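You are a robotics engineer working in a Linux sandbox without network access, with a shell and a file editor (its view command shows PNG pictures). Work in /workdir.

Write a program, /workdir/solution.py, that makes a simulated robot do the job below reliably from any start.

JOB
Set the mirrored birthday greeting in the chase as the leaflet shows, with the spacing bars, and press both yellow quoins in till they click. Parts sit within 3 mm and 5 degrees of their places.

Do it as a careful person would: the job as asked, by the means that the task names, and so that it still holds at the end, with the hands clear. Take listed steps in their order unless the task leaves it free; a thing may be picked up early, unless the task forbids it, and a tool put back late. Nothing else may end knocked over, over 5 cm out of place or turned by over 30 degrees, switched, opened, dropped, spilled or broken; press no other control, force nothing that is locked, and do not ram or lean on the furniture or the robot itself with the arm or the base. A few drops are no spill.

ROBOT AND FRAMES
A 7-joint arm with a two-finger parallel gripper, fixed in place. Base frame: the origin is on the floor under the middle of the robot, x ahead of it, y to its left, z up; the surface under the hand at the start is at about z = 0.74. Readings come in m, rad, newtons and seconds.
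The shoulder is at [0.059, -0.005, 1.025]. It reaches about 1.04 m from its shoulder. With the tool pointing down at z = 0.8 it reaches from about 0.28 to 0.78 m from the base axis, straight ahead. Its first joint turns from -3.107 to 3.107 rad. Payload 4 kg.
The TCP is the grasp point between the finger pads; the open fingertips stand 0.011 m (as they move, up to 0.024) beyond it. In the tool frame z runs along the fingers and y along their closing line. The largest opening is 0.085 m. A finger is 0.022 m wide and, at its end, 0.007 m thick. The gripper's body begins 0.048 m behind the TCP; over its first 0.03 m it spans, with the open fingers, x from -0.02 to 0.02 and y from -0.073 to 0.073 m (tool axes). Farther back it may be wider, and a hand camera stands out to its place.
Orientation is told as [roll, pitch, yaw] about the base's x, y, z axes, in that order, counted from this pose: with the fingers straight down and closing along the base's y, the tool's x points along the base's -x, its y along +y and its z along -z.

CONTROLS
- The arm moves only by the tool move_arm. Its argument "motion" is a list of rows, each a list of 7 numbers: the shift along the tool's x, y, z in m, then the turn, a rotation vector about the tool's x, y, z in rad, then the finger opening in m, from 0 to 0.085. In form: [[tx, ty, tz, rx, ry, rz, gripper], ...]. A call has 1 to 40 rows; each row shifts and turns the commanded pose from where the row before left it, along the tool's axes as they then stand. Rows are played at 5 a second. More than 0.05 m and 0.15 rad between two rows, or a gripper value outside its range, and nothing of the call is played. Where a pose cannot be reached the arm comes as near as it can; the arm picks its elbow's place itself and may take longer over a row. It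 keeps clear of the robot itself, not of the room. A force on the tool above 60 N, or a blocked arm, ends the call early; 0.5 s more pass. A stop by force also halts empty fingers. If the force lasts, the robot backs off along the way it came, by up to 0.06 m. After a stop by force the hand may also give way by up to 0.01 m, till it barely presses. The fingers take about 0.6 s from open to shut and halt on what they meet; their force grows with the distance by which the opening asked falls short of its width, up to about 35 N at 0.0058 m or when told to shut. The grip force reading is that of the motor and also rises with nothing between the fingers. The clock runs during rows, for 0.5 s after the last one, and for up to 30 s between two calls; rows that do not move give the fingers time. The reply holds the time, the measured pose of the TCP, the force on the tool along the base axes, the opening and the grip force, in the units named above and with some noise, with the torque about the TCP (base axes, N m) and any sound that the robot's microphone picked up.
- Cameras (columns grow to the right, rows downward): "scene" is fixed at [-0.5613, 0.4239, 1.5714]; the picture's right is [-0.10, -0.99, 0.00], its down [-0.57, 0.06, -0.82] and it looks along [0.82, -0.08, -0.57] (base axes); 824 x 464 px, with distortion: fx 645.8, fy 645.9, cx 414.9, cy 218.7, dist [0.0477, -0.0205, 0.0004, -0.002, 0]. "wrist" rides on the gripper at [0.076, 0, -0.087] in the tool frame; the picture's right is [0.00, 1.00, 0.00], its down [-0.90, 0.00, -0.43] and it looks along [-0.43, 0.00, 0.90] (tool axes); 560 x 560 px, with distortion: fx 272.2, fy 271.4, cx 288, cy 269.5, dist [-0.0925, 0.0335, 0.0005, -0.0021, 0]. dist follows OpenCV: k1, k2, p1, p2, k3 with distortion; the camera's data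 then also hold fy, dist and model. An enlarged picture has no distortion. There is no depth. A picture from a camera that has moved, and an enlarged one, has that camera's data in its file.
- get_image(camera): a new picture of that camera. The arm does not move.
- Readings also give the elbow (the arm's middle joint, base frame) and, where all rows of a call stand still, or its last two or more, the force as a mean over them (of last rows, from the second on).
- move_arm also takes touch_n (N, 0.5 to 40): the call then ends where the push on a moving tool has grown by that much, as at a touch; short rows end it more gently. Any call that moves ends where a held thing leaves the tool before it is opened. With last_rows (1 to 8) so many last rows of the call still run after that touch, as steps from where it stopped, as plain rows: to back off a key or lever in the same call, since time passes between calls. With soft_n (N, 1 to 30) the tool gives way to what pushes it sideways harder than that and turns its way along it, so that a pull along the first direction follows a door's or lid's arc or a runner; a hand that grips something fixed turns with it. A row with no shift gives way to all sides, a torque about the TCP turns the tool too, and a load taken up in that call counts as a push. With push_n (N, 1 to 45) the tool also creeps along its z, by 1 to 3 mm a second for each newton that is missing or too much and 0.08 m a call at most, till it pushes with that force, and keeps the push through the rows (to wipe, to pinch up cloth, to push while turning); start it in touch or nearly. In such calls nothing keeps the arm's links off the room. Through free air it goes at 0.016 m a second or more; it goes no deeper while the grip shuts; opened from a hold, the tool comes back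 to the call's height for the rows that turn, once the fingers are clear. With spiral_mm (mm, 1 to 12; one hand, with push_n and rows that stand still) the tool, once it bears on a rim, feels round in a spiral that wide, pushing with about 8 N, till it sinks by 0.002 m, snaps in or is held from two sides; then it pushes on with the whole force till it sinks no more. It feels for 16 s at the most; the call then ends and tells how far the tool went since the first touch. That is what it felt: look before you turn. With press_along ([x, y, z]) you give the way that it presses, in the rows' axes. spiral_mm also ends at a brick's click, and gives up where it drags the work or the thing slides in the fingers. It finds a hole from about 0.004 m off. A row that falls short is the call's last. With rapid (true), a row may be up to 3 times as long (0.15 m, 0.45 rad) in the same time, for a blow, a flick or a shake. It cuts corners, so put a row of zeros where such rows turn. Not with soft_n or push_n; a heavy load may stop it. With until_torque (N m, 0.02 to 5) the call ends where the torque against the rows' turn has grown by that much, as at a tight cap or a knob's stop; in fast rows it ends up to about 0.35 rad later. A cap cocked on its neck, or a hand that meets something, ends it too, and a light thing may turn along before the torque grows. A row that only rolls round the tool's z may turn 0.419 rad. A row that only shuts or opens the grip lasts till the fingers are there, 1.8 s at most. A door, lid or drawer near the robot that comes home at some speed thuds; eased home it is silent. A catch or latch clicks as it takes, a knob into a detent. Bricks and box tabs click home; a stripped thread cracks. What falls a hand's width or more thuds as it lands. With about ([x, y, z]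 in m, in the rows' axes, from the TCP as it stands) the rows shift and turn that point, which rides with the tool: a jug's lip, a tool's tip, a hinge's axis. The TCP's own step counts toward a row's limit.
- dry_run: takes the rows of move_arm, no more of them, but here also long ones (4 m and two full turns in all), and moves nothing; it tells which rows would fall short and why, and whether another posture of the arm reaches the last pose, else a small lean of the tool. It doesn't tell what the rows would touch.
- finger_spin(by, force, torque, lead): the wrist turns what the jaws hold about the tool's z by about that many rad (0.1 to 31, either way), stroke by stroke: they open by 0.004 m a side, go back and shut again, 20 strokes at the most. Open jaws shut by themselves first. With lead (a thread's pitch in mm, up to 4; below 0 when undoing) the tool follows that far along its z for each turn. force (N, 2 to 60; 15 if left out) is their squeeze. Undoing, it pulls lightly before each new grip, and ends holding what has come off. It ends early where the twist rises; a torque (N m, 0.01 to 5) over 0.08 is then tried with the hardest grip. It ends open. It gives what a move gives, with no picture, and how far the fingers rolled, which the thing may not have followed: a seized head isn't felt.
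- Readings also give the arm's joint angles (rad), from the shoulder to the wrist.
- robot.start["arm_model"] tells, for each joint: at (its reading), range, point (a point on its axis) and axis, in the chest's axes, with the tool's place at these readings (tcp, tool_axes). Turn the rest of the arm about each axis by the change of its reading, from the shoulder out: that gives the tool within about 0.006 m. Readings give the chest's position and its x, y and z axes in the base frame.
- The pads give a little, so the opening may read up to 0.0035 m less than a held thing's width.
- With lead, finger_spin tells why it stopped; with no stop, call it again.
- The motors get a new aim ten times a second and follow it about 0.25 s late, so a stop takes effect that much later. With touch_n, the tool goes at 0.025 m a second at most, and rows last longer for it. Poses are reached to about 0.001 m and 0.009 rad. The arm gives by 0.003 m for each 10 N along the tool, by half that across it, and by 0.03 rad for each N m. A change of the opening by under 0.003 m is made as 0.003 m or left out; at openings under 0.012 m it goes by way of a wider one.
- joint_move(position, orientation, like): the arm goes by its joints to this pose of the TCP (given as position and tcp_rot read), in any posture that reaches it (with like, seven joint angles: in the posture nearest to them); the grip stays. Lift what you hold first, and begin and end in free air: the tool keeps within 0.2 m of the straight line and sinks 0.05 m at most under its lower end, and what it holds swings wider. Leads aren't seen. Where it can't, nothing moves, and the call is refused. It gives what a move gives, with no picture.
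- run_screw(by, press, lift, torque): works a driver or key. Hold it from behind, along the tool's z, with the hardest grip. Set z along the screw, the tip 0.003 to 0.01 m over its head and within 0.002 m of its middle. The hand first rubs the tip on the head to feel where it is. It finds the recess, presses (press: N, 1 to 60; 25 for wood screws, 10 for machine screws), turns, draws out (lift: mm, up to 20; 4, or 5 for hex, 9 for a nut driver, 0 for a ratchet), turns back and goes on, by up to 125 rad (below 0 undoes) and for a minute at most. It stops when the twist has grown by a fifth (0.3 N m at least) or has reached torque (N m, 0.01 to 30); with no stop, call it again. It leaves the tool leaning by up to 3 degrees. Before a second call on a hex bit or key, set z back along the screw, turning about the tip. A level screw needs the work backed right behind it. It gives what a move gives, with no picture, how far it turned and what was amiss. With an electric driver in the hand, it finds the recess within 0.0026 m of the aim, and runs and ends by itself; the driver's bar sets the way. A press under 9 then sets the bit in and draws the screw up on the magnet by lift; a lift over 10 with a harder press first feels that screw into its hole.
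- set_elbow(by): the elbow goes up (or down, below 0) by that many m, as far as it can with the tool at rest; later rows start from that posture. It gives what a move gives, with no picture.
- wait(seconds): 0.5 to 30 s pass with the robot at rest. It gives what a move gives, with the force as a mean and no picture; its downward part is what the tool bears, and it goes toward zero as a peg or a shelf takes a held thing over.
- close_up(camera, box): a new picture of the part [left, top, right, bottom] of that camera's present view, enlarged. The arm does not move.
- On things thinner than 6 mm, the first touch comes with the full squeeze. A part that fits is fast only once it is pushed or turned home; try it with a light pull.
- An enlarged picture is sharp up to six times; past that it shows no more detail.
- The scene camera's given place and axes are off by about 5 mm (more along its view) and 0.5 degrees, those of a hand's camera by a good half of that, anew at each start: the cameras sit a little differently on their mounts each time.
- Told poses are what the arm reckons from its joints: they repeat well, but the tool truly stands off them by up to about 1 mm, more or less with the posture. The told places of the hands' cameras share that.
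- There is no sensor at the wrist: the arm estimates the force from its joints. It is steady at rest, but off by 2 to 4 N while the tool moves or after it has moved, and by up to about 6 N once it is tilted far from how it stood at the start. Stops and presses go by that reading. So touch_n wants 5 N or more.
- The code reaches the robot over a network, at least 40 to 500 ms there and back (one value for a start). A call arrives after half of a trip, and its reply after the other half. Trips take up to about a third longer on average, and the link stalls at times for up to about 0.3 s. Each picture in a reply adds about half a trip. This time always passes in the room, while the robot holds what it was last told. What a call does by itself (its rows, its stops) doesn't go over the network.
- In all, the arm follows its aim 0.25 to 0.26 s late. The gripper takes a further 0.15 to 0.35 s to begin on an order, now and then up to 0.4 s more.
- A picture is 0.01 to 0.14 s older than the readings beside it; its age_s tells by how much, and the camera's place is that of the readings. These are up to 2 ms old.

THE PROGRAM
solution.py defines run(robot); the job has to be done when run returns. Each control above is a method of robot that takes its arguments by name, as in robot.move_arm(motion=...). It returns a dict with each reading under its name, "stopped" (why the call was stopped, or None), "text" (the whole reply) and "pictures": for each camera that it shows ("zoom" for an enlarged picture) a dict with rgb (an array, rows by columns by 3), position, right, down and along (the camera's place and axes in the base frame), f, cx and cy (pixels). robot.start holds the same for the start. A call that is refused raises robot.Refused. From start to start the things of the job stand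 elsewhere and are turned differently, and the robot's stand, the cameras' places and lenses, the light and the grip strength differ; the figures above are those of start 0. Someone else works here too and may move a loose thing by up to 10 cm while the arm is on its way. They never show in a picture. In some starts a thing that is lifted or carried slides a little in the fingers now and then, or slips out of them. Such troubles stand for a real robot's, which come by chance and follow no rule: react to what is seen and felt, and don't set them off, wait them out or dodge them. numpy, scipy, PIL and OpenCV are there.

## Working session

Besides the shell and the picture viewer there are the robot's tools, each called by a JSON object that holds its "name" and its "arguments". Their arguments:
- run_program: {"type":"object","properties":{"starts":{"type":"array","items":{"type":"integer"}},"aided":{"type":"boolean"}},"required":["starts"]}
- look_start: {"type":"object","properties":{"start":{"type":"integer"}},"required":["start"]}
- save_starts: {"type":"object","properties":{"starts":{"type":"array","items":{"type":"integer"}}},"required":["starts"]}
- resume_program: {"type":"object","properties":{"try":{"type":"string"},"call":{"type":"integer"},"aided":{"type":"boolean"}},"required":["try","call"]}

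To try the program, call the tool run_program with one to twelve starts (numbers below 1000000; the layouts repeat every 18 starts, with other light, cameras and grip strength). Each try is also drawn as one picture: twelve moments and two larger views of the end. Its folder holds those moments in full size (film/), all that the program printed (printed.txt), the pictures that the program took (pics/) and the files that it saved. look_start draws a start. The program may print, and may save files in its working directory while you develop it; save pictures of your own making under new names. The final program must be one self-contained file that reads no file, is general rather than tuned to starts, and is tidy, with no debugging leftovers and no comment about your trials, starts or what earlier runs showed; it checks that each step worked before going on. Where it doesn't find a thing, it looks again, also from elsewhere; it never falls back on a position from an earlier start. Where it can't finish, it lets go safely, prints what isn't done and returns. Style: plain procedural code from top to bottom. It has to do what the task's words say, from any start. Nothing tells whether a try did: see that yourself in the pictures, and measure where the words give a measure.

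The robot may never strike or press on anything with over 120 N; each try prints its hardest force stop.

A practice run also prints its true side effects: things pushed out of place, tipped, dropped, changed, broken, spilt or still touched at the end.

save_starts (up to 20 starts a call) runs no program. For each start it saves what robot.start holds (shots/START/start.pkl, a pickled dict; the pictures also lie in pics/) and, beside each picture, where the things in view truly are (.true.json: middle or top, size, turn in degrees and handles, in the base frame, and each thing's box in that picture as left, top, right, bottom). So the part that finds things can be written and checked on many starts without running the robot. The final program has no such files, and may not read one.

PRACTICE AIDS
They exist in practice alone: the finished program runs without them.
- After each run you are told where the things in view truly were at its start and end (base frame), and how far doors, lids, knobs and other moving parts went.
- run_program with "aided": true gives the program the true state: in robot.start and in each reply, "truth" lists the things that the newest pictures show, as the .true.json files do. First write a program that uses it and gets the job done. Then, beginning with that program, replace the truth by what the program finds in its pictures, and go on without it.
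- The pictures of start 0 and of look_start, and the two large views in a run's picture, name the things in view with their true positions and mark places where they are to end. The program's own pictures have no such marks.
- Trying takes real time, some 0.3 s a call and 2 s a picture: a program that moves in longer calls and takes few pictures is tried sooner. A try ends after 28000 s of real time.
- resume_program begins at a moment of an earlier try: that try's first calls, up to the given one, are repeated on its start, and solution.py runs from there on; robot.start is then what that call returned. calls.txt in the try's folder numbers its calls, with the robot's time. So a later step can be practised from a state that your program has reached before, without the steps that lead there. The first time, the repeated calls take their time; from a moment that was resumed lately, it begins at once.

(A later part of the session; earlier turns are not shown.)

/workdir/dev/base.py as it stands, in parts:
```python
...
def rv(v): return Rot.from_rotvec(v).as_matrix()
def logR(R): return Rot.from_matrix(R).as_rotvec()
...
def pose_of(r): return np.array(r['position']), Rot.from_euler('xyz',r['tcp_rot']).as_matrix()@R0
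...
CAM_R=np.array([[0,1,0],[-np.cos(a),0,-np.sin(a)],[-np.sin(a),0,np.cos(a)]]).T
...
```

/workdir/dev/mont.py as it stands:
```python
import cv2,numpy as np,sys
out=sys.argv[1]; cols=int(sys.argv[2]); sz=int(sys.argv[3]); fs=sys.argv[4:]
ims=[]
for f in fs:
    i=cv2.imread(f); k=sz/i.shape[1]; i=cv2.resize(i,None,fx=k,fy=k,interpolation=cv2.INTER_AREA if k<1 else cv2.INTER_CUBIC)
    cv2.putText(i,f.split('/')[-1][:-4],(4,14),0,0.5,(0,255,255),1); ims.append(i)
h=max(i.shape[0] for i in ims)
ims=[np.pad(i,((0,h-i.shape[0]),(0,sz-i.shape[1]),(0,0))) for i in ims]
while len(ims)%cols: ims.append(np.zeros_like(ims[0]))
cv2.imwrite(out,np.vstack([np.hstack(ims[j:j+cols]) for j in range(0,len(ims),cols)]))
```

```bash
cd /workdir; grep -E '^(go|wait|zero|x|y|z|r|w |touch|up)' runs/006_start3/printed.txt | cut -c1-150 | head -90; python3 dev/mont.py v/a.png 5 380 $(ls runs/006_start3/pics/*zoom.png)
```

```text
go err mm [-1.   0.2  0.1] rad [-0.002  0.     0.   ] None 2.0 [0.25, 0.468, -0.574, 2.098, 0.4, 0.684, 2.051]
go 2.0 [0.329, 0.2202, 0.8501] [-0.002, 0.0, 0.0] [-0.3, 0.0, 1.3] 0.0852 0.0 None
wait 3.4 [0.3294, 0.2202, 0.8505] [0.0, 0.0, 0.0] [-0.4, 0.1, 1.4] 0.0852 0.1 None
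wait 4.7 [0.3294, 0.2202, 0.8504] [0.0, 0.0, 0.0] [-0.5, 0.1, 1.3] 0.0852 0.0 None
wait 6.0 [0.3294, 0.2202, 0.8505] [0.0, 0.0, 0.0] [-0.4, 0.1, 1.4] 0.0852 0.0 None
zero 7.0 [0.3294, 0.2202, 0.8505] [0.0, 0.0, 0.0] [-0.5, 0.1, 1.4] 0.0852 0.1 None
zero 8.0 [0.3294, 0.2202, 0.8505] [0.0, 0.0, 0.0] [-0.4, 0.0, 1.4] 0.0852 0.0 None
zero 9.0 [0.3294, 0.2202, 0.8505] [0.0, 0.0, 0.0] [-0.5, 0.1, 1.3] 0.0852 0.0 None
x-.3 10.0 [0.3305, 0.2194, 0.8506] [0.0, 0.0, 0.0] [-0.5, -0.3, 1.1] 0.0852 0.2 None
x-.3 11.0 [0.3304, 0.2195, 0.8505] [0.0, 0.0, 0.0] [-0.5, -0.3, 1.1] 0.0852 0.0 None
x-.3 12.0 [0.3304, 0.2195, 0.8506] [0.0, 0.0, 0.0] [-0.5, -0.4, 1.0] 0.0852 0.1 None
x-.3 13.0 [0.3304, 0.2195, 0.8505] [0.0, 0.0, 0.0] [-0.5, -0.4, 1.0] 0.0852 0.1 None
x-.3 14.0 [0.3316, 0.2194, 0.8503] [0.0, 0.0, 0.0] [-1.2, -0.2, 0.8] 0.0852 0.1 None
x-.3 15.0 [0.3315, 0.2194, 0.8503] [0.0, 0.0, 0.0] [-1.2, -0.2, 0.9] 0.0852 0.1 None
x+.3 16.1 [0.3315, 0.2194, 0.8504] [0.0, 0.0, 0.0] [-1.2, -0.2, 0.9] 0.0852 0.0 None
x+.3 17.1 [0.3315, 0.2194, 0.8503] [0.0, 0.0, 0.0] [-1.2, -0.2, 1.0] 0.0852 0.1 None
x+.3 18.1 [0.3305, 0.2198, 0.8504] [0.0, 0.0, 0.0] [-0.2, -0.3, -0.1] 0.0852 0.0 None
x+.3 19.1 [0.3306, 0.2198, 0.8505] [0.0, 0.0, 0.0] [-0.2, -0.3, -0.1] 0.0852 0.1 None
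x+.3 20.1 [0.3306, 0.2198, 0.8504] [0.0, 0.0, 0.0] [-0.2, -0.2, -0.1] 0.0852 0.1 None
x+.3 21.1 [0.3306, 0.2198, 0.8505] [0.0, 0.0, 0.0] [-0.1, -0.2, -0.1] 0.0852 0.0 None
y+.3 22.1 [0.3294, 0.2201, 0.8504] [0.0, 0.0, 0.0] [-0.1, 0.6, 0.4] 0.0852 0.1 None
y+.3 23.1 [0.3295, 0.2201, 0.8505] [0.0, 0.0, 0.0] [0.0, 0.6, 0.4] 0.0852 0.1 None
y+.3 24.1 [0.3299, 0.2209, 0.8503] [0.0, 0.0, 0.0] [-0.2, -0.5, 0.6] 0.0852 0.1 None
y+.3 25.1 [0.3299, 0.2208, 0.8503] [0.0, 0.0, 0.0] [-0.1, -0.5, 0.6] 0.0852 0.1 None
y-.3 26.1 [0.3299, 0.2208, 0.8503] [0.0, 0.0, 0.0] [-0.1, -0.4, 0.5] 0.0852 0.1 None
y-.3 27.2 [0.3299, 0.2208, 0.8503] [0.0, 0.0, 0.0] [-0.1, -0.4, 0.5] 0.0852 0.0 None
y-.3 28.2 [0.3296, 0.2198, 0.8505] [0.0, 0.0, 0.0] [0.5, -0.9, 0.5] 0.0852 0.0 None
y-.3 29.2 [0.3295, 0.2199, 0.8505] [0.0, 0.0, 0.0] [0.5, -0.9, 0.5] 0.0852 0.1 None
z+.3 30.2 [0.3295, 0.2199, 0.8505] [0.0, 0.0, 0.0] [0.6, -1.0, 0.5] 0.0852 0.0 None
z+.3 31.3 [0.3297, 0.22, 0.8495] [0.0, 0.0, 0.0] [-0.4, 0.1, 0.3] 0.0852 0.0 None
z+.3 32.3 [0.3297, 0.22, 0.8496] [0.0, 0.0, 0.0] [-0.4, 0.1, 0.3] 0.0852 0.0 None
z+.3 33.3 [0.3297, 0.2201, 0.8496] [0.0, 0.0, 0.0] [-0.4, 0.1, 0.3] 0.0852 0.1 None
rz 34.3 [0.3297, 0.22, 0.8496] [0.0, 0.0, 0.0] [-0.4, 0.1, 0.3] 0.0852 0.1 None
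rz 35.3 [0.3297, 0.22, 0.8495] [0.0, 0.0, -0.009] [-0.1, 0.4, 0.1] 0.0852 0.1 None
rz 36.3 [0.3297, 0.2201, 0.8497] [0.0, 0.0, -0.009] [-0.1, 0.2, 0.1] 0.0852 0.1 None
rz 37.3 [0.3297, 0.22, 0.8496] [0.0, 0.0, -0.009] [-0.2, 0.2, 0.1] 0.0852 0.2 None
ry 38.3 [0.3297, 0.22, 0.8496] [0.0, 0.0, -0.009] [-0.1, 0.2, 0.1] 0.0852 0.1 None
ry 39.3 [0.3299, 0.22, 0.8497] [0.002, 0.009, -0.009] [0.1, 0.5, 0.5] 0.0852 0.1 None
ry 40.3 [0.3298, 0.22, 0.8496] [0.002, 0.009, -0.009] [0.6, 0.3, 0.5] 0.0852 0.1 None
ry 41.4 [0.3298, 0.22, 0.8496] [0.002, 0.009, -0.009] [0.6, 0.3, 0.5] 0.0852 0.0 None
go err mm [ 0.3 -0.6 -0.7] rad [-0.004  0.007 -0.001] None 42.8 [0.393, 0.689, -0.45, 1.998, 0.529, 0.578, 1.932]
go 42.8 [0.3603, 0.2594, 0.7793] [-0.004, 0.007, -0.001] [0.0, 1.0, 1.1] 0.0852 0.0 None
w 43.8 [0.36, 0.2593, 0.7793] [-0.002, 0.003, 0.0] [0.2, 1.1, 0.5] 0.0852 0.1 None
touch 46.0 [0.3604, 0.2595, 0.7708] [0.002, 0.004, 0.0] [-0.4, -0.3, 3.1] 0.0852 0.7 stopped in row 7: the force on the tool changed by as much as was
wait 47.3 [0.3604, 0.2597, 0.7707] [0.0, 0.004, 0.0] [-0.3, -0.3, 3.1] 0.0852 0.7 None
up 48.4 [0.3594, 0.2595, 0.7802] [-0.002, 0.004, -0.002] [0.6, -1.3, -0.5] 0.0852 0.1 None
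go err mm [0.4 0.3 0.4] rad [-0.002  0.004  0.   ] None 50.4 [0.393, 0.688, -0.454, 1.997, 0.531, 0.579, 1.929]
go 50.4 [0.3604, 0.2603, 0.7804] [-0.002, 0.004, 0.0] [-0.5, -0.5, 0.0] 0.06 0.0 None
w 51.4 [0.3605, 0.2603, 0.7804] [-0.002, 0.004, 0.0] [-0.5, -0.4, 0.0] 0.06 0.1 None
touch 52.9 [0.3604, 0.2599, 0.7792] [0.0, 0.004, -0.002] [0.2, -0.1, 1.2] 0.0604 0.1 stopped in row 3: the force on the tool changed by as much as was
wait 54.2 [0.3604, 0.26, 0.7792] [0.0, 0.004, 0.0] [0.1, -0.3, 1.3] 0.0604 0.1 None
up 55.2 [0.3604, 0.2596, 0.7884] [0.0, 0.002, 0.0] [0.3, -0.1, 0.3] 0.06 0.0 None
go err mm [0.4 2.2 2.3] rad [0.007 0.    0.002] None 57.3 [0.387, 0.682, -0.461, 2.002, 0.534, 0.572, 1.927]
go 57.3 [0.3604, 0.2622, 0.7823] [0.007, 0.0, 0.002] [-0.5, 1.7, 5.5] 0.0404 1.7 None
w 58.3 [0.3604, 0.2621, 0.7823] [0.007, 0.0, 0.002] [-0.6, 1.7, 5.0] 0.0404 1.8 None
touch 59.7 [0.36, 0.2612, 0.7821] [0.01, 0.0, 0.002] [-1.3, 0.3, 1.6] 0.0404 0.5 stopped in row 3: the force on the tool changed by as much as was ask
wait 61.0 [0.3597, 0.2603, 0.7825] [0.0, 0.002, 0.002] [0.1, 0.0, 1.4] 0.04 0.1 None
up 62.0 [0.3606, 0.2599, 0.792] [0.0, 0.002, 0.0] [-0.3, -0.3, -0.5] 0.04 0.1 None
go err mm [-0.3  3.6  4. ] rad [ 0.009 -0.01   0.003] None 64.0 [0.396, 0.674, -0.459, 2.007, 0.543, 0.567, 1.911]
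go 64.0 [0.3597, 0.2636, 0.784] [0.009, -0.01, 0.003] [-1.4, 2.2, 8.7] 0.0168 2.2 None
w 65.1 [0.3597, 0.2636, 0.784] [0.009, -0.01, 0.003] [-1.5, 2.3, 8.5] 0.0168 1.5 None
touch 66.4 [0.3597, 0.2639, 0.784] [0.01, -0.01, 0.003] [0.7, 0.2, 1.0] 0.0163 0.3 stopped in row 3: the force on the tool changed by as much as was a
wait 67.7 [0.3598, 0.2637, 0.784] [0.009, -0.01, 0.003] [0.7, 0.0, 0.7] 0.0163 0.0 None
up 68.7 [0.3592, 0.2637, 0.7944] [0.01, -0.01, 0.003] [-0.7, -0.4, 0.7] 0.0163 0.1 None
go err mm [0.8 3.  3.9] rad [ 0.005 -0.007  0.004] None 70.7 [0.389, 0.679, -0.466, 2.002, 0.545, 0.576, 1.915]
go 70.7 [0.3608, 0.263, 0.7839] [0.005, -0.007, 0.004] [-1.3, 2.9, 8.4] 0.0 28.9 None
w 71.8 [0.3608, 0.263, 0.7839] [0.007, -0.007, 0.003] [-1.2, 2.9, 8.4] 0.0 29.6 None
touch 73.1 [0.3609, 0.2629, 0.784] [0.007, -0.007, 0.003] [-0.5, 0.5, 0.8] 0.0 28.9 stopped in row 2: the force on the tool changed by as much as was 
wait 74.4 [0.3607, 0.263, 0.7839] [0.007, -0.007, 0.003] [-0.6, 0.5, 0.7] 0.0 29.1 None
up 75.4 [0.3606, 0.2631, 0.7936] [0.007, -0.009, 0.002] [-0.5, -0.4, 1.1] 0.0 29.1 None
go err mm [1.  0.1 0.1] rad [ 0.002 -0.002  0.004] None 77.7 [0.005, 0.398, -0.71, 1.801, 0.297, 1.049, 2.318]
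go err mm [-0.4 -0.7 -0.8] rad [ 0.      0.0083 -0.004 ] None 79.5 [-0.042, 0.709, -0.616, 1.452, 0.333, 1.241, 2.525]
go err mm [ 0.3  0.3 -0.2] rad [ 0.0003 -0.0069  0.0021] None 84.7 [0.447, 0.665, -0.133, 1.429, 0.241, 1.138, 0.908]
go err mm [1.  0.8 0.4] rad [-0.0049  0.0017  0.0008] None 90.0 [0.377, 0.794, 0.204, 1.171, -0.178, 1.347, -0.166]
go err mm [ 0.2 -0.5 -0.1] rad [ 0.0047  0.     -0.0072] None 95.2 [0.457, 0.56, 0.527, 1.698, -0.515, 1.012, -1.272]
go err mm [-0.2  1.   1. ] rad [-0.002   0.0033 -0.0037] None 101.1 [0.691, 0.92, 0.925, 1.143, -0.681, 1.531, -3.007]
go err mm [-11.9 -45.4   8.7] rad [0.1817 0.1809 1.2223] None 105.2 [0.841, 1.386, 1.929, 1.197, -1.471, 2.049, -3.058]
go err mm [-71.1  11.2   8.8] rad [ 3.4030e-01 -2.2000e-03  2.7713e+00] None 109.0 [0.841, 1.386, 1.927, 1.204, -1.466, 2.047, -3.06]
go err mm [ 0.5  1.4 -0.5] rad [ 0.0018 -0.0039  0.0032] None 114.6 [0.735, 1.056, 1.398, 1.403, -1.162, 1.595, -0.948]
go err mm [ 0.1 -0.3 -0.9] rad [-0.     -0.0047 -0.002 ] None 119.8 [1.005, 1.15, 1.791, 1.871, -0.991, 1.723, -2.201]
go err mm [ -6.2 -24.8   4.1] rad [0.0944 0.0942 0.6314] None 124.4 [1.035, 1.491, 2.161, 1.916, -1.199, 2.046, -3.056]
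go err mm [-64.6  32.2   4.1] rad [ 1.5990e-01 -1.4000e-03  2.1897e+00] None 127.5 [1.033, 1.491, 2.161, 1.918, -1.199, 2.046, -3.061]
go err mm [-0.5 -0.1  0. ] rad [-0.0002 -0.004   0.0032] None 134.1 [0.801, 0.876, 1.543, 1.991, -1.002, 1.424, -0.456]
```

View /workdir/v/a.png

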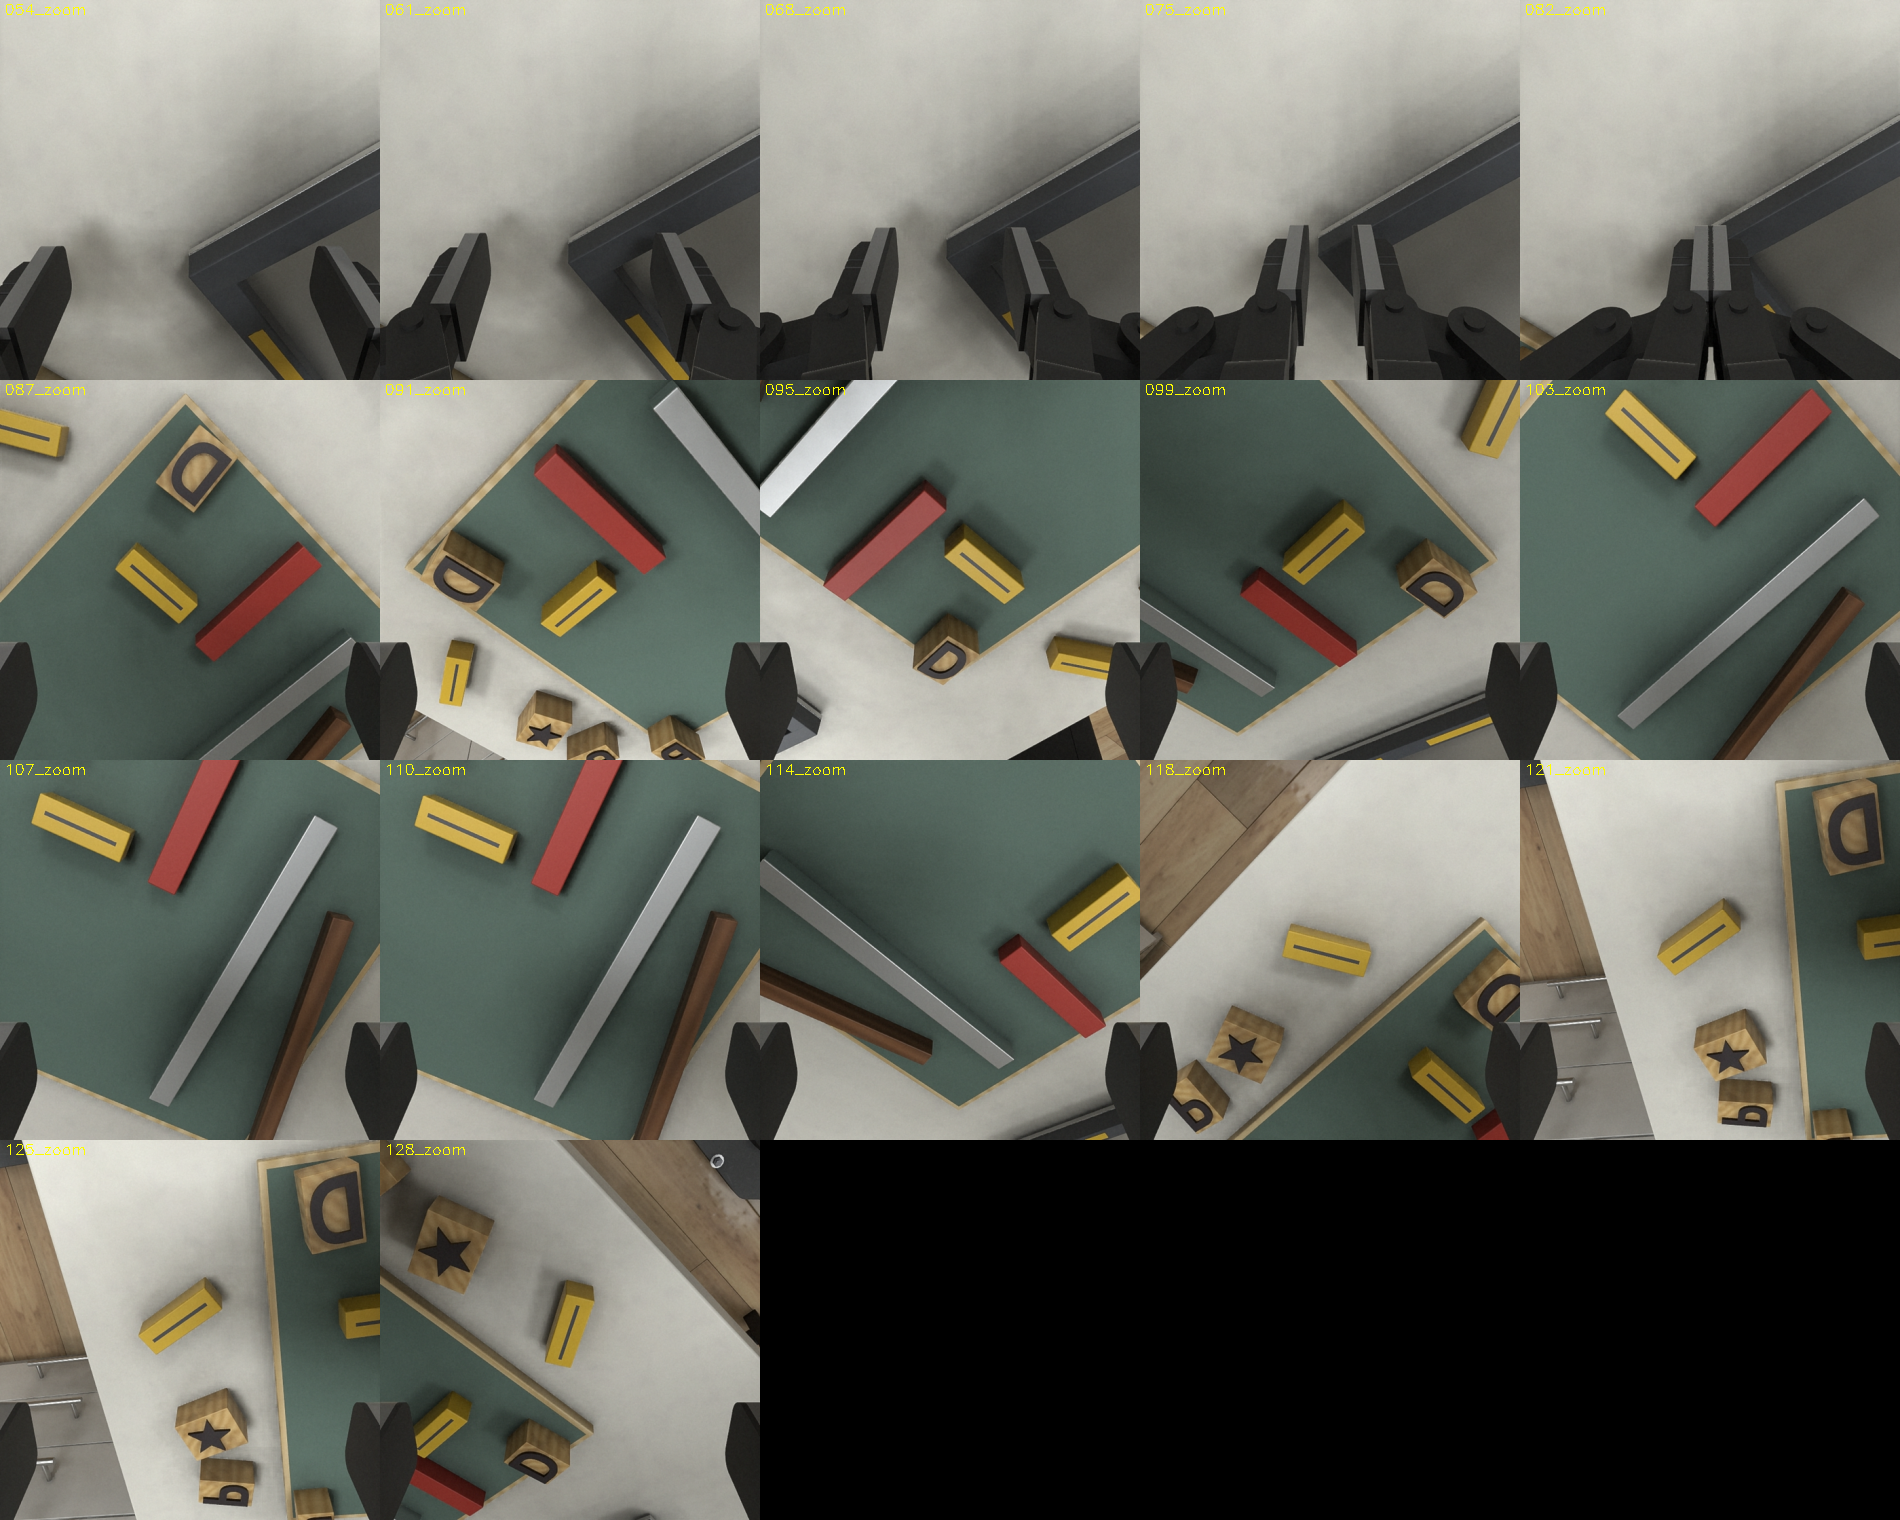

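```bash
cd /workdir; cat > dev/meas.py <<'E'
import numpy as np, cv2, pickle, sys
from scipy.optimize import least_squares
from scipy.ndimage import map_coordinates as mc
sys.path.insert(0,'/workdir/dev')
from base import *
def mkview(p):
    R=np.array([p['right'],p['down'],p['along']]).T
    U,_,V=np.linalg.svd(R)
    return dict(rgb=p['rgb'],g=cv2.GaussianBlur(np.sqrt(p['rgb'].astype('f'))*16,(0,0),0.8),C=np.array(p['position']),R=U@V,f=p['f'],c=np.array([p['cx'],p['cy']]))
def proj(v,P,he):
    R=v['R']@rv(he[3:6]); C=v['C']+v['R']@he[:3]
    q=(P-C)@R
    return q[:,:2]/q[:,2:]*v['f']*(1+(he[6] if len(he)>6 else 0))+v['c']
def search(v,uv,n,rad):
    o=np.arange(-rad,rad+.01,.5)
    P=uv[:,None]+o[None,:,None]*n[:,None]
    pr=cv2.remap(v['g'],P[...,0].astype('f'),P[...,1].astype('f'),cv2.INTER_CUBIC,borderMode=cv2.BORDER_REPLICATE)
    d=np.linalg.norm(np.gradient(pr,axis=1),axis=2)*2
    k=np.clip(np.argmax(d*np.exp(-.5*(o/rad)**2),1),1,len(o)-2); i=np.arange(len(k))
    a,b,c=d[i,k-1],d[i,k],d[i,k+1]
    s=o[k]+.5*np.clip(.5*(a-c)/(a-2*b+c-1e-9),-1,1)
    h,w=v['g'].shape[:2]
    ok=(b>2.0)&(uv[:,0]>rad)&(uv[:,1]>rad)&(uv[:,0]<w-rad)&(uv[:,1]<h-rad)
    return s,ok
def rect(x0,x1,y0,y1,z,n=20):
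    c=np.array([[x0,y0,z],[x1,y0,z],[x1,y1,z],[x0,y1,z]]); t=np.linspace(.06,.94,n)[:,None]
    return np.vstack([c[i]+t*(c[(i+1)%4]-c[i]) for i in range(4)]),np.vstack([np.tile((c[(i+1)%4]-c[i])/np.linalg.norm(c[(i+1)%4]-c[i]),(n,1)) for i in range(4)])
def fit(views,model,x,rads,prior=None,verbose=True):
    # model(x,view_index)->P,T,he,vis
    for rad in rads:
        obs=[]
        for i,v in enumerate(views):
            P,T,he,vis=model(x,i); uv=proj(v,P,he); t=proj(v,P+1e-4*T,he)-uv; t/=np.linalg.norm(t,axis=1)[:,None]; n=t[:,::-1]*[1,-1]
            sc=v['f']/np.linalg.norm(P.mean(0)-v['C'])/1000
            s,ok=search(v,uv,n,max(2,rad*sc)); ok&=vis
            obs.append((ok,n[ok],(uv+s[:,None]*n)[ok],sc))
        def res(x,split=False):
            out=[]
            for i,v in enumerate(views):
                P,T,he,vis=model(x,i); ok,n,m,sc=obs[i]
                out.append(((proj(v,P[ok],he)-m)*n).sum(1)/sc)
            if split: return out
            if prior: out.append(prior(x))
            return np.concatenate(out)
        x=least_squares(res,x,loss='cauchy',f_scale=max(.15,rad/5),x_scale=1e-3,max_nfev=12).x
    if verbose: print('med res mm',[ (len(r),round(float(np.median(abs(r))),2)) for r in res(x,True) if len(r)])
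    return x
def draw(views,model,x,name,cols=4,sz=480):
    ims=[]
    for i,v in enumerate(views):
        P,T,he,vis=model(x,i); im=v['rgb'][...,::-1].copy()
        for u in proj(v,P[vis],he):
            if abs(u).max()<2000: cv2.circle(im,(int(u[0]*16),int(u[1]*16)),14,(255,0,255),-1,cv2.LINE_AA,4)
        ims.append(cv2.resize(im,(sz,sz)))
    while len(ims)%cols: ims.append(ims[0]*0)
    cv2.imwrite(name,np.vstack([np.hstack(ims[j:j+cols]) for j in range(0,len(ims),cols)]))
E
cat > dev/m1.py <<'E'
from meas import *
np.set_printoptions(suppress=True,precision=3,linewidth=150)
L=pickle.load(open('/workdir/runs/005_start3/log.pkl','rb'))
V=[mkview(p) for t,p,r in L if t=='chase']
def model(x,i):
    he=x[:7]; c=x[7:10]; R=rv(x[10:13]); ox,oy,ix,iy,m0,m1,my0,my1=x[13:21]
    parts=[rect(-ox,ox,-oy,oy,0,30),rect(-ix,ix,-iy,iy,0,30),rect(m0,m1,my0,my1,0.0003,8),rect(-m1,-m0,my0,my1,0.0003,8)]
    P=np.vstack([p[0] for p in parts]);T=np.vstack([p[1] for p in parts])
    vis=np.ones(len(P),bool)
    Cl=(V[i]['C']-c)@R
    vis[:30]=Cl[1]>-oy; vis[30:60]=Cl[0]<ox; vis[60:90]=Cl[1]<oy; vis[90:120]=Cl[0]>-ox
    return P@R.T+c,T@R.T,he,vis
x=np.r_[np.zeros(7),0.425,0.381,0.76,0,0,np.radians(34),.1125,.0715,.0985,.0575,.02,.072,-.068,-.061]
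x0=x.copy()
x=fit(V,model,x,[6,4,3,2,1,1,.6],prior=lambda x:np.r_[(x[13:]-x0[13:])*3000,x[:3]*300,x[6]*1e4])
x=fit(V,model,x,[1,.6,.6],prior=lambda x:np.r_[(x[13:]-x0[13:])*300,x[:3]*100,x[6]*1e2])
print('he',x[:7]*1e3,'c',x[7:10]*1e3,'rot',np.degrees(x[10:13]),'dims',x[13:]*1e3)
draw(V[::2][:8],lambda x,i:model(x,2*i),x,'/workdir/v/a.png')
np.save('/workdir/dev/he3.npy',x)
for t,p,r in L[:20:5]:
    q,Q=pose_of(r); v=mkview(p); print((v['C']-q)@Q*1e3, logR(CAM_R.T@Q.T@v['R'])*1e3, p['f'],p['cx'],p['cy'])
E
cd dev; time python3 m1.py
```

```text
med res mm [(304, 0.1), (69, 0.11), (51, 0.12), (69, 0.05), (51, 0.06), (274, 0.11), (49, 0.14), (31, 0.05), (88, 0.06), (59, 0.15), (274, 0.08), (76, 0.24), (39, 0.25), (80, 0.12), (39, 0.14), (302, 0.12), (94, 0.05), (65, 0.11), (73, 0.08), (47, 0.08)]
med res mm [(304, 0.1), (69, 0.11), (51, 0.12), (69, 0.05), (51, 0.05), (274, 0.12), (49, 0.13), (31, 0.05), (88, 0.07), (59, 0.15), (274, 0.08), (76, 0.24), (39, 0.24), (80, 0.12), (39, 0.13), (302, 0.14), (94, 0.05), (65, 0.11), (73, 0.08), (47, 0.09)]
he [ -0.398  -0.472  -0.803  -1.909  -1.081 -10.183  -0.607] c [423.83  380.736 760.37 ] rot [ 0.029  0.063 35.024] dims [111.894  71.224  98.319  57.713  19.873  71.921 -68.155 -60.959]
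[ 76.713   0.007 -86.438] [ 0.599  0.322 -0.162] 611.0 278.8 279.0
[ 77.098   0.197 -86.95 ] [-0.854  0.185 -0.998] 611.0 278.8 279.0
[ 76.671  -0.258 -86.759] [-1.234 -0.053 -0.023] 611.0 278.8 279.0
[ 76.11   -0.648 -87.093] [-0.145  0.431  0.693] 611.0 278.8 279.0
real	0m8.143s
user	0m13.764s
sys	0m0.211s
```

View /workdir/v/a.png

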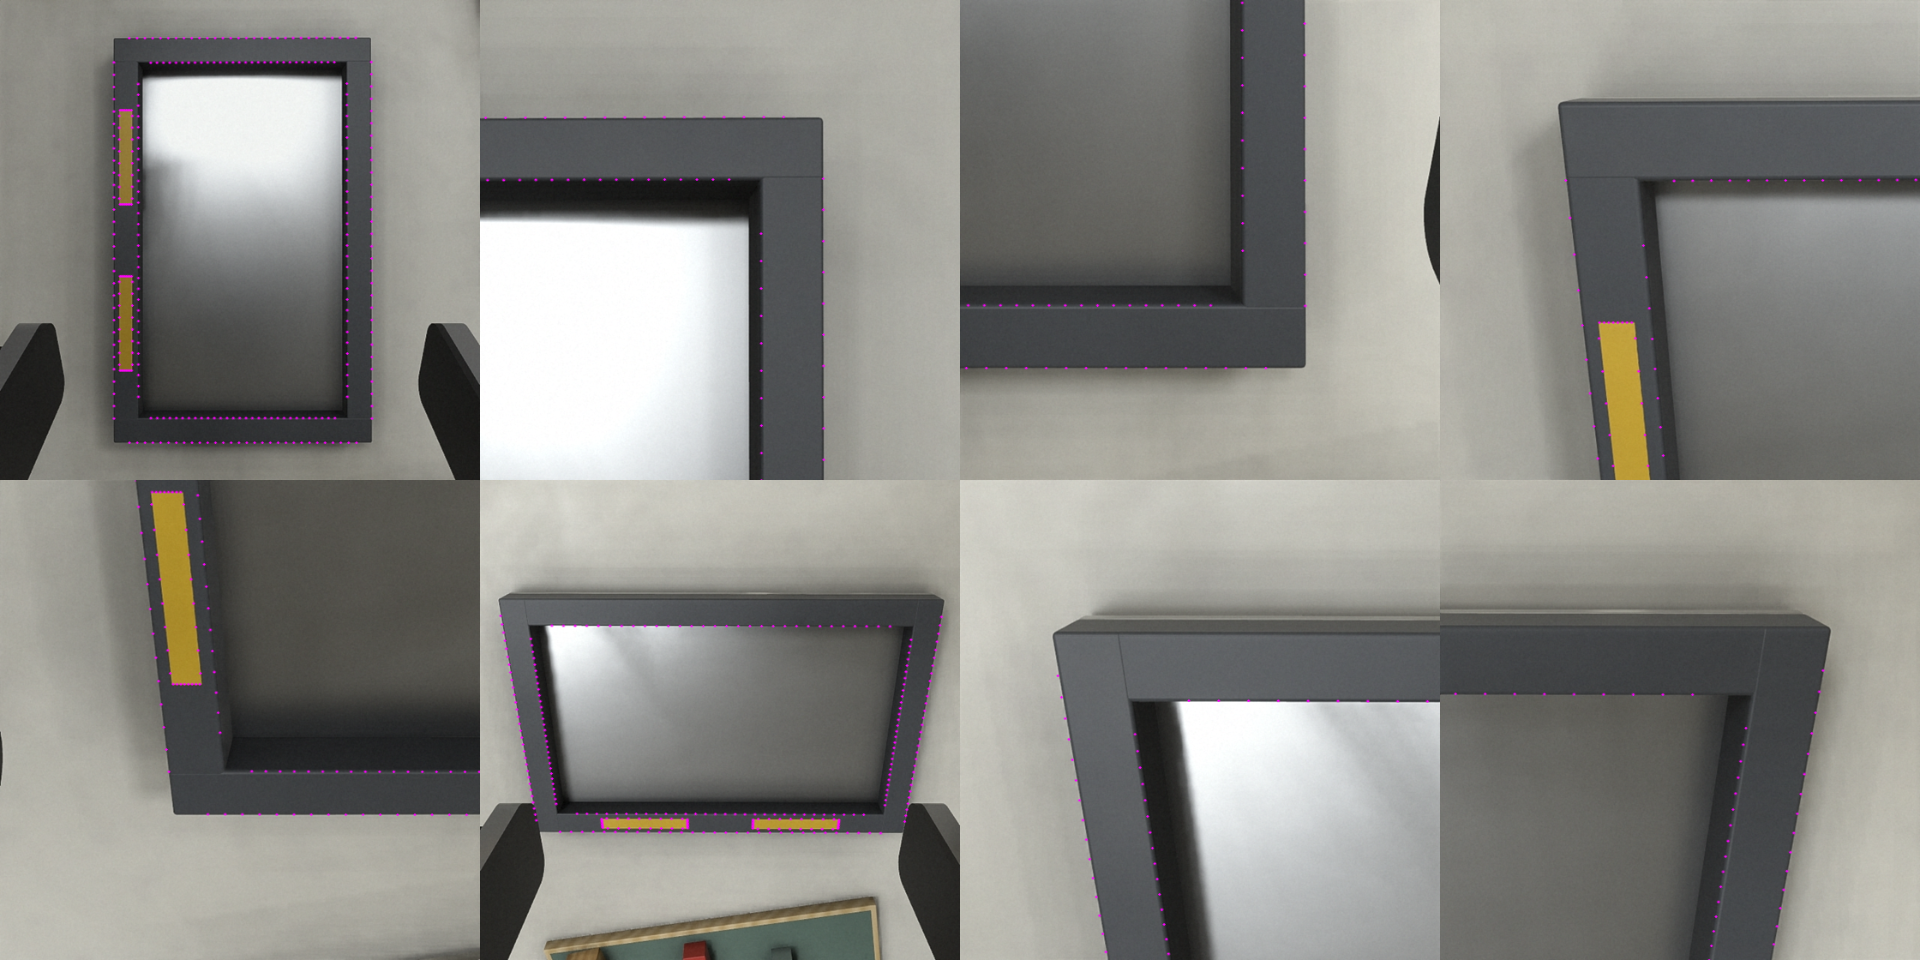

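```bash
cd /workdir; python3 - <<'E'
import cv2,numpy as np
a=cv2.imread('runs/005_start3/pics/030_zoom.png')[100:330,80:310]
b=cv2.imread('runs/005_start3/pics/029_zoom.png')[200:430,130:360]
c=cv2.imread('runs/006_start3/pics/091_zoom.png')[80:400,190:510]
d=cv2.imread('runs/006_start3/pics/075_zoom.png')[300:560,150:410]
f=lambda i:cv2.resize((255*(i/255.)**.6).astype('u1'),(700,700),interpolation=cv2.INTER_CUBIC)
cv2.imwrite('v/b.png',np.vstack([np.hstack([f(a),f(b)]),np.hstack([f(c),f(d)])]))
E
```

```text
(no output)
```

View /workdir/v/b.png

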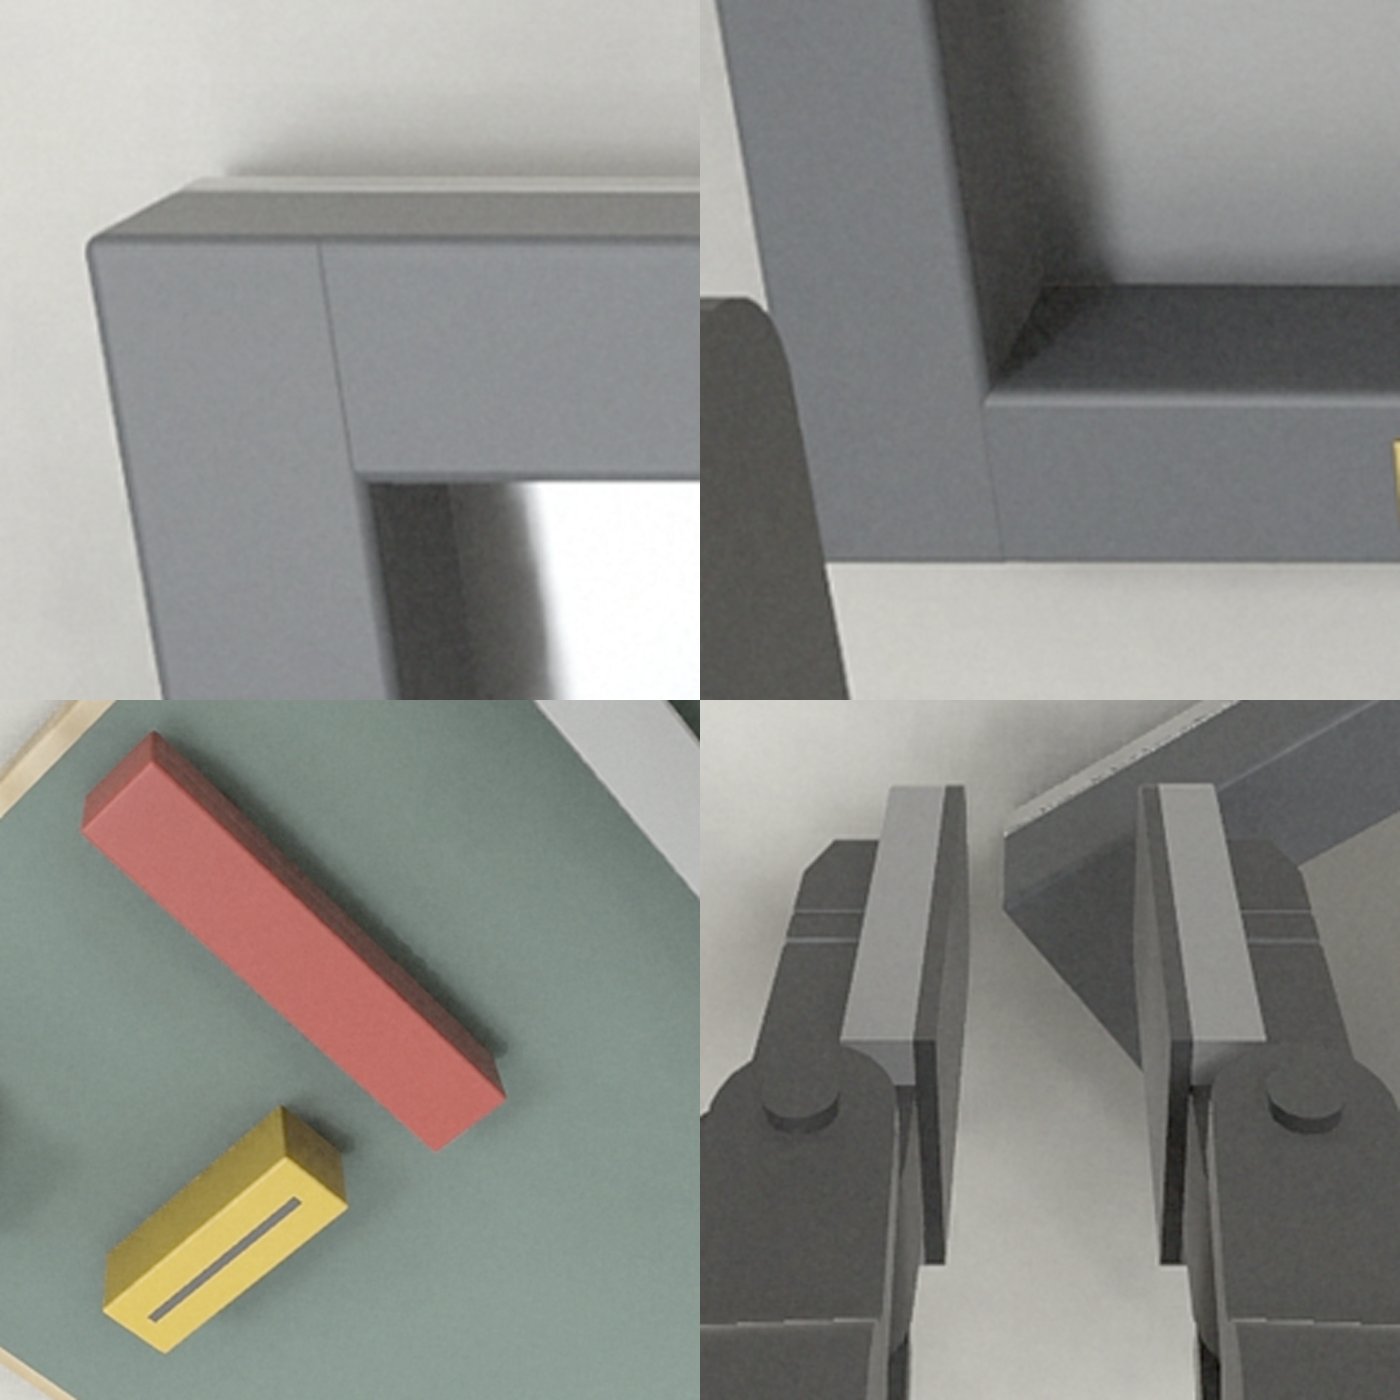

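```bash
cd /workdir/dev; sed -i 's/np.sqrt(p\[.rgb.\].astype(.f.))\*16/p["rgb"].astype("f")/' meas.py; sed -i 's/ok=(b>2.0)/ok=(b>1.5)/' meas.py; cat > m2.py <<'E'
from meas import *
np.set_printoptions(suppress=True,precision=2,linewidth=150)
L=pickle.load(open('/workdir/runs/005_start3/log.pkl','rb'))
V=[mkview(p) for t,p,r in L if t=='chase']
x3=np.load('he3.npy')
def model(x,i):
    he=x[:7]; c=x[7:10]; R=rv(x[10:13]); ox,oy,ix,iy,m0,m1,my0,my1,fl,mz=x[13:23]
    parts=[rect(-ox,ox,-oy,oy,0,30),rect(-ix,ix,-iy,iy,0,30),rect(m0,m1,my0,my1,mz,8),rect(-m1,-m0,my0,my1,mz,8),rect(-ix,ix,-iy,iy,fl,30)]
    P=np.vstack([p[0] for p in parts]);T=np.vstack([p[1] for p in parts])
    vis=np.ones(len(P),bool)
    Cl=(V[i]['C']-c)@R
    vis[:30]=Cl[1]>-oy; vis[30:60]=Cl[0]<ox; vis[60:90]=Cl[1]<oy; vis[90:120]=Cl[0]>-ox
    vis[-120:-90]=Cl[1]>-iy+.05; vis[-90:-60]=Cl[0]<ix-.05; vis[-60:-30]=Cl[1]<iy-.05; vis[-30:]=Cl[0]>-ix+.05
    return P@R.T+c,T@R.T,he,vis
x=np.r_[x3,-0.015,0.0003]; x0=x.copy()
x=fit(V,model,x,[1,1,.6,.6],prior=lambda x:np.r_[(x[13:]-x0[13:])*100,x[:3]*100,x[6]*1e4,(x[12]-np.radians(34.4))*1e3])
print('he',x[:7]*1e3,'c',x[7:10]*1e3,'rot',np.degrees(x[10:13]),'dims',x[13:]*1e3)
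he=x[:7]; np.save('he3b.npy',he)
L=pickle.load(open('/workdir/runs/006_start3/log.pkl','rb'))
V=[mkview(p) for t,p,r in L if t=='bars']
def hit(v,uv,z):
    d=v['R']@np.r_[(np.array(uv)*560/380-v['c'])/v['f'],1]; return v['C']+d*(z-v['C'][2])/d[2]
def boxmodel(VV,taper=False):
  def model(x,i):
    c=x[:3];R=rv(x[3:6]);l,w,h=x[6:9]; wb,lb=(x[9],x[10]) if taper else (w,l)
    Cl=(VV[i]['C']-c)@R
    P1,T1=rect(-l/2,l/2,-w/2,w/2,0,12); P2,T2=rect(-lb/2,lb/2,-wb/2,wb/2,-h,12)
    side=np.array([Cl[1]<-w/2-.03,Cl[0]>l/2+.03,Cl[1]>w/2+.03,Cl[0]<-l/2-.03])
    t=np.linspace(.2,.8,5)[:,None]; sg=[(-1,-1),(1,-1),(1,1),(-1,1)]
    P3=np.vstack([(1-t)*[a*l/2,b*w/2,0]+t*[a*lb/2,b*wb/2,-h] for a,b in sg]); T3=np.tile([0,0,1.],(20,1))
    vis=np.r_[np.ones(48,bool),np.repeat(side,12),np.repeat(side|np.roll(side,1),5)]
    return np.vstack([P1,P2,P3])@R.T+c,np.vstack([T1,T2,T3])@R.T,he,vis
  return model
for name,vi,a,b,dims,use in [('red',4,(1705-1520,518-380),(1820-1520,401-380),(.084,.016,.015),[0,1,2,3,4,5,7]),('grey',4,(1625-1520,722-380),(1872-1520,508-380),(.1945,.014,.015),[0,1,2,3,4,5,7]),
    ('quoin',4,(1614-1520,402-380),(1688-1520,467-380),(.048,.016,.018,.016,.048),[0,1,2,3,4,5,7]),('quoin2',8,(1286-1140,942-760),(1366-1140,964-760),(.048,.016,.018,.016,.048),[8,9,10,11,2,1]),('brown',4,(1853-1520,603-380),(1735-1520,760-380),(.179,.012,.015),[2,3,4,5,7,0])]:
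    z=0.749+dims[2] if name!='quoin2' else 0.74+dims[2]
    A,B=hit(V[vi],a,z),hit(V[vi],b,z); d=(B-A)/np.linalg.norm(B-A)
    x=np.r_[(A+B)/2 if name!='brown' else A+d*.0895,0,0,np.arctan2(d[1],d[0]),dims]; x0=x.copy()
    VV=[V[i] for i in use]; m=boxmodel(VV,len(dims)>3)
    x=fit(VV,m,x,[3,2,2],prior=lambda x:np.r_[(x[6:]-x0[6:])*3000,x[3:5]*300],verbose=False)
    x=fit(VV,m,x,[1.5,1,1,.6],prior=lambda x:np.r_[(x[6:]-x0[6:])*100,x[3:5]*100])
    print(name,x[:3]*1e3,np.degrees(x[3:6]),x[6:]*1e3)
    draw(VV,m,x,f'/workdir/v/{name}.png',4,480)
E
time python3 m2.py
```

```text
med res mm [(424, 0.11), (92, 0.12), (76, 0.13), (93, 0.04), (76, 0.02), (364, 0.12), (58, 0.11), (40, 0.04), (113, 0.06), (88, 0.15), (364, 0.09), (103, 0.18), (56, 0.21), (107, 0.14), (56, 0.17), (362, 0.2), (126, 0.07), (82, 0.22), (84, 0.08), (47, 0.27)]
he [ -0.87   0.33   3.36   0.56   0.34 -12.97  -8.02] c [423.87 380.64 760.28] rot [ 0.08  0.09 35.2 ] dims [111.14  70.76  97.86  57.34  19.72  71.32 -67.53 -60.43 -13.66   0.64]
med res mm [(70, 0.27), (87, 0.12), (87, 0.1), (87, 0.17), (48, 0.17), (26, 0.4), (85, 0.42)]
red [536.52 196.8  763.64] [ -0.03  -0.28 135.76] [82.47 15.17 13.6 ]
med res mm [(37, 0.5), (40, 0.06), (15, 0.13), (36, 0.16), (66, 0.3), (67, 0.22), (58, 0.17)]
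grey [628.04 187.7  763.53] [ -0.02  -0.01 134.91] [193.64  13.47  13.24]
med res mm [(70, 0.13), (87, 0.15), (87, 0.07), (87, 0.05), (47, 0.26), (64, 0.41), (59, 0.35)]
quoin [524.64 140.84 766.37] [-0.02 -0.3  47.49] [47.15 15.52 16.89 15.06 46.48]
med res mm [(70, 0.2), (87, 0.05), (87, 0.07), (70, 0.08), (76, 0.7), (70, 0.4)]
quoin2 [440.72  67.4  757.26] [-0.02 -0.01 75.85] [46.96 15.42 16.08 15.93 47.13]
med res mm [(20, 1.02), (61, 0.27), (65, 0.13), (40, 0.1), (41, 0.58)]
brown [689.43 206.64 763.9 ] [ -0.03  -0.76 -31.5 ] [179.    11.65  12.98]
real	0m11.566s
user	0m14.610s
sys	0m0.307s
```

```bash
cd /workdir/dev; sed -i 's/x\[6\]\*1e4/x[6]*1e7/; s/x=np.r_\[x3,-0.015,0.0003\]/x3[6]=0; x=np.r_[x3,-0.015,0.0003]/' m2.py; python3 m2.py; cd ..; python3 dev/mont.py v/a.png 1 1600 v/quoin.png v/brown.png
```

```text
med res mm [(424, 0.11), (93, 0.13), (76, 0.15), (94, 0.04), (76, 0.02), (364, 0.11), (58, 0.09), (40, 0.09), (113, 0.08), (88, 0.15), (364, 0.08), (102, 0.2), (56, 0.21), (107, 0.12), (56, 0.18), (362, 0.2), (126, 0.09), (81, 0.2), (84, 0.07), (47, 0.23)]
he [ -0.87  -0.     0.58  -0.45   0.29 -12.65  -0.  ] c [423.87 380.63 760.08] rot [ 0.08  0.09 35.18] dims [111.42  70.94  98.07  57.48  19.77  71.47 -67.66 -60.54 -13.76   0.72]
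med res mm [(70, 0.24), (87, 0.11), (87, 0.13), (87, 0.1), (48, 0.36), (31, 0.35), (87, 0.39)]
red [536.52 196.87 763.37] [ -0.33  -0.78 135.77] [82.81 15.3  13.43]
med res mm [(37, 0.51), (40, 0.07), (15, 0.19), (36, 0.14), (68, 0.39), (67, 0.14), (60, 0.17)]
grey [628.43 187.75 763.13] [  0.03  -0.02 134.79] [194.36  13.49  13.21]
med res mm [(70, 0.19), (87, 0.18), (87, 0.06), (87, 0.07), (48, 0.35), (66, 0.4), (63, 0.7)]
quoin [524.66 140.73 766.24] [-0.06 -0.47 47.52] [47.24 15.59 18.44 14.04 47.51]
med res mm [(70, 0.16), (87, 0.05), (87, 0.09), (70, 0.08), (75, 0.54), (70, 0.5)]
quoin2 [440.67  67.37 757.14] [-0.01 -0.05 75.86] [47.12 15.45 15.78 16.17 47.54]
med res mm [(20, 1.05), (61, 0.28), (65, 0.22), (41, 0.2), (41, 0.59)]
brown [689.4  206.93 763.82] [ -0.05  -0.98 -31.57] [179.    11.55  13.33]
```

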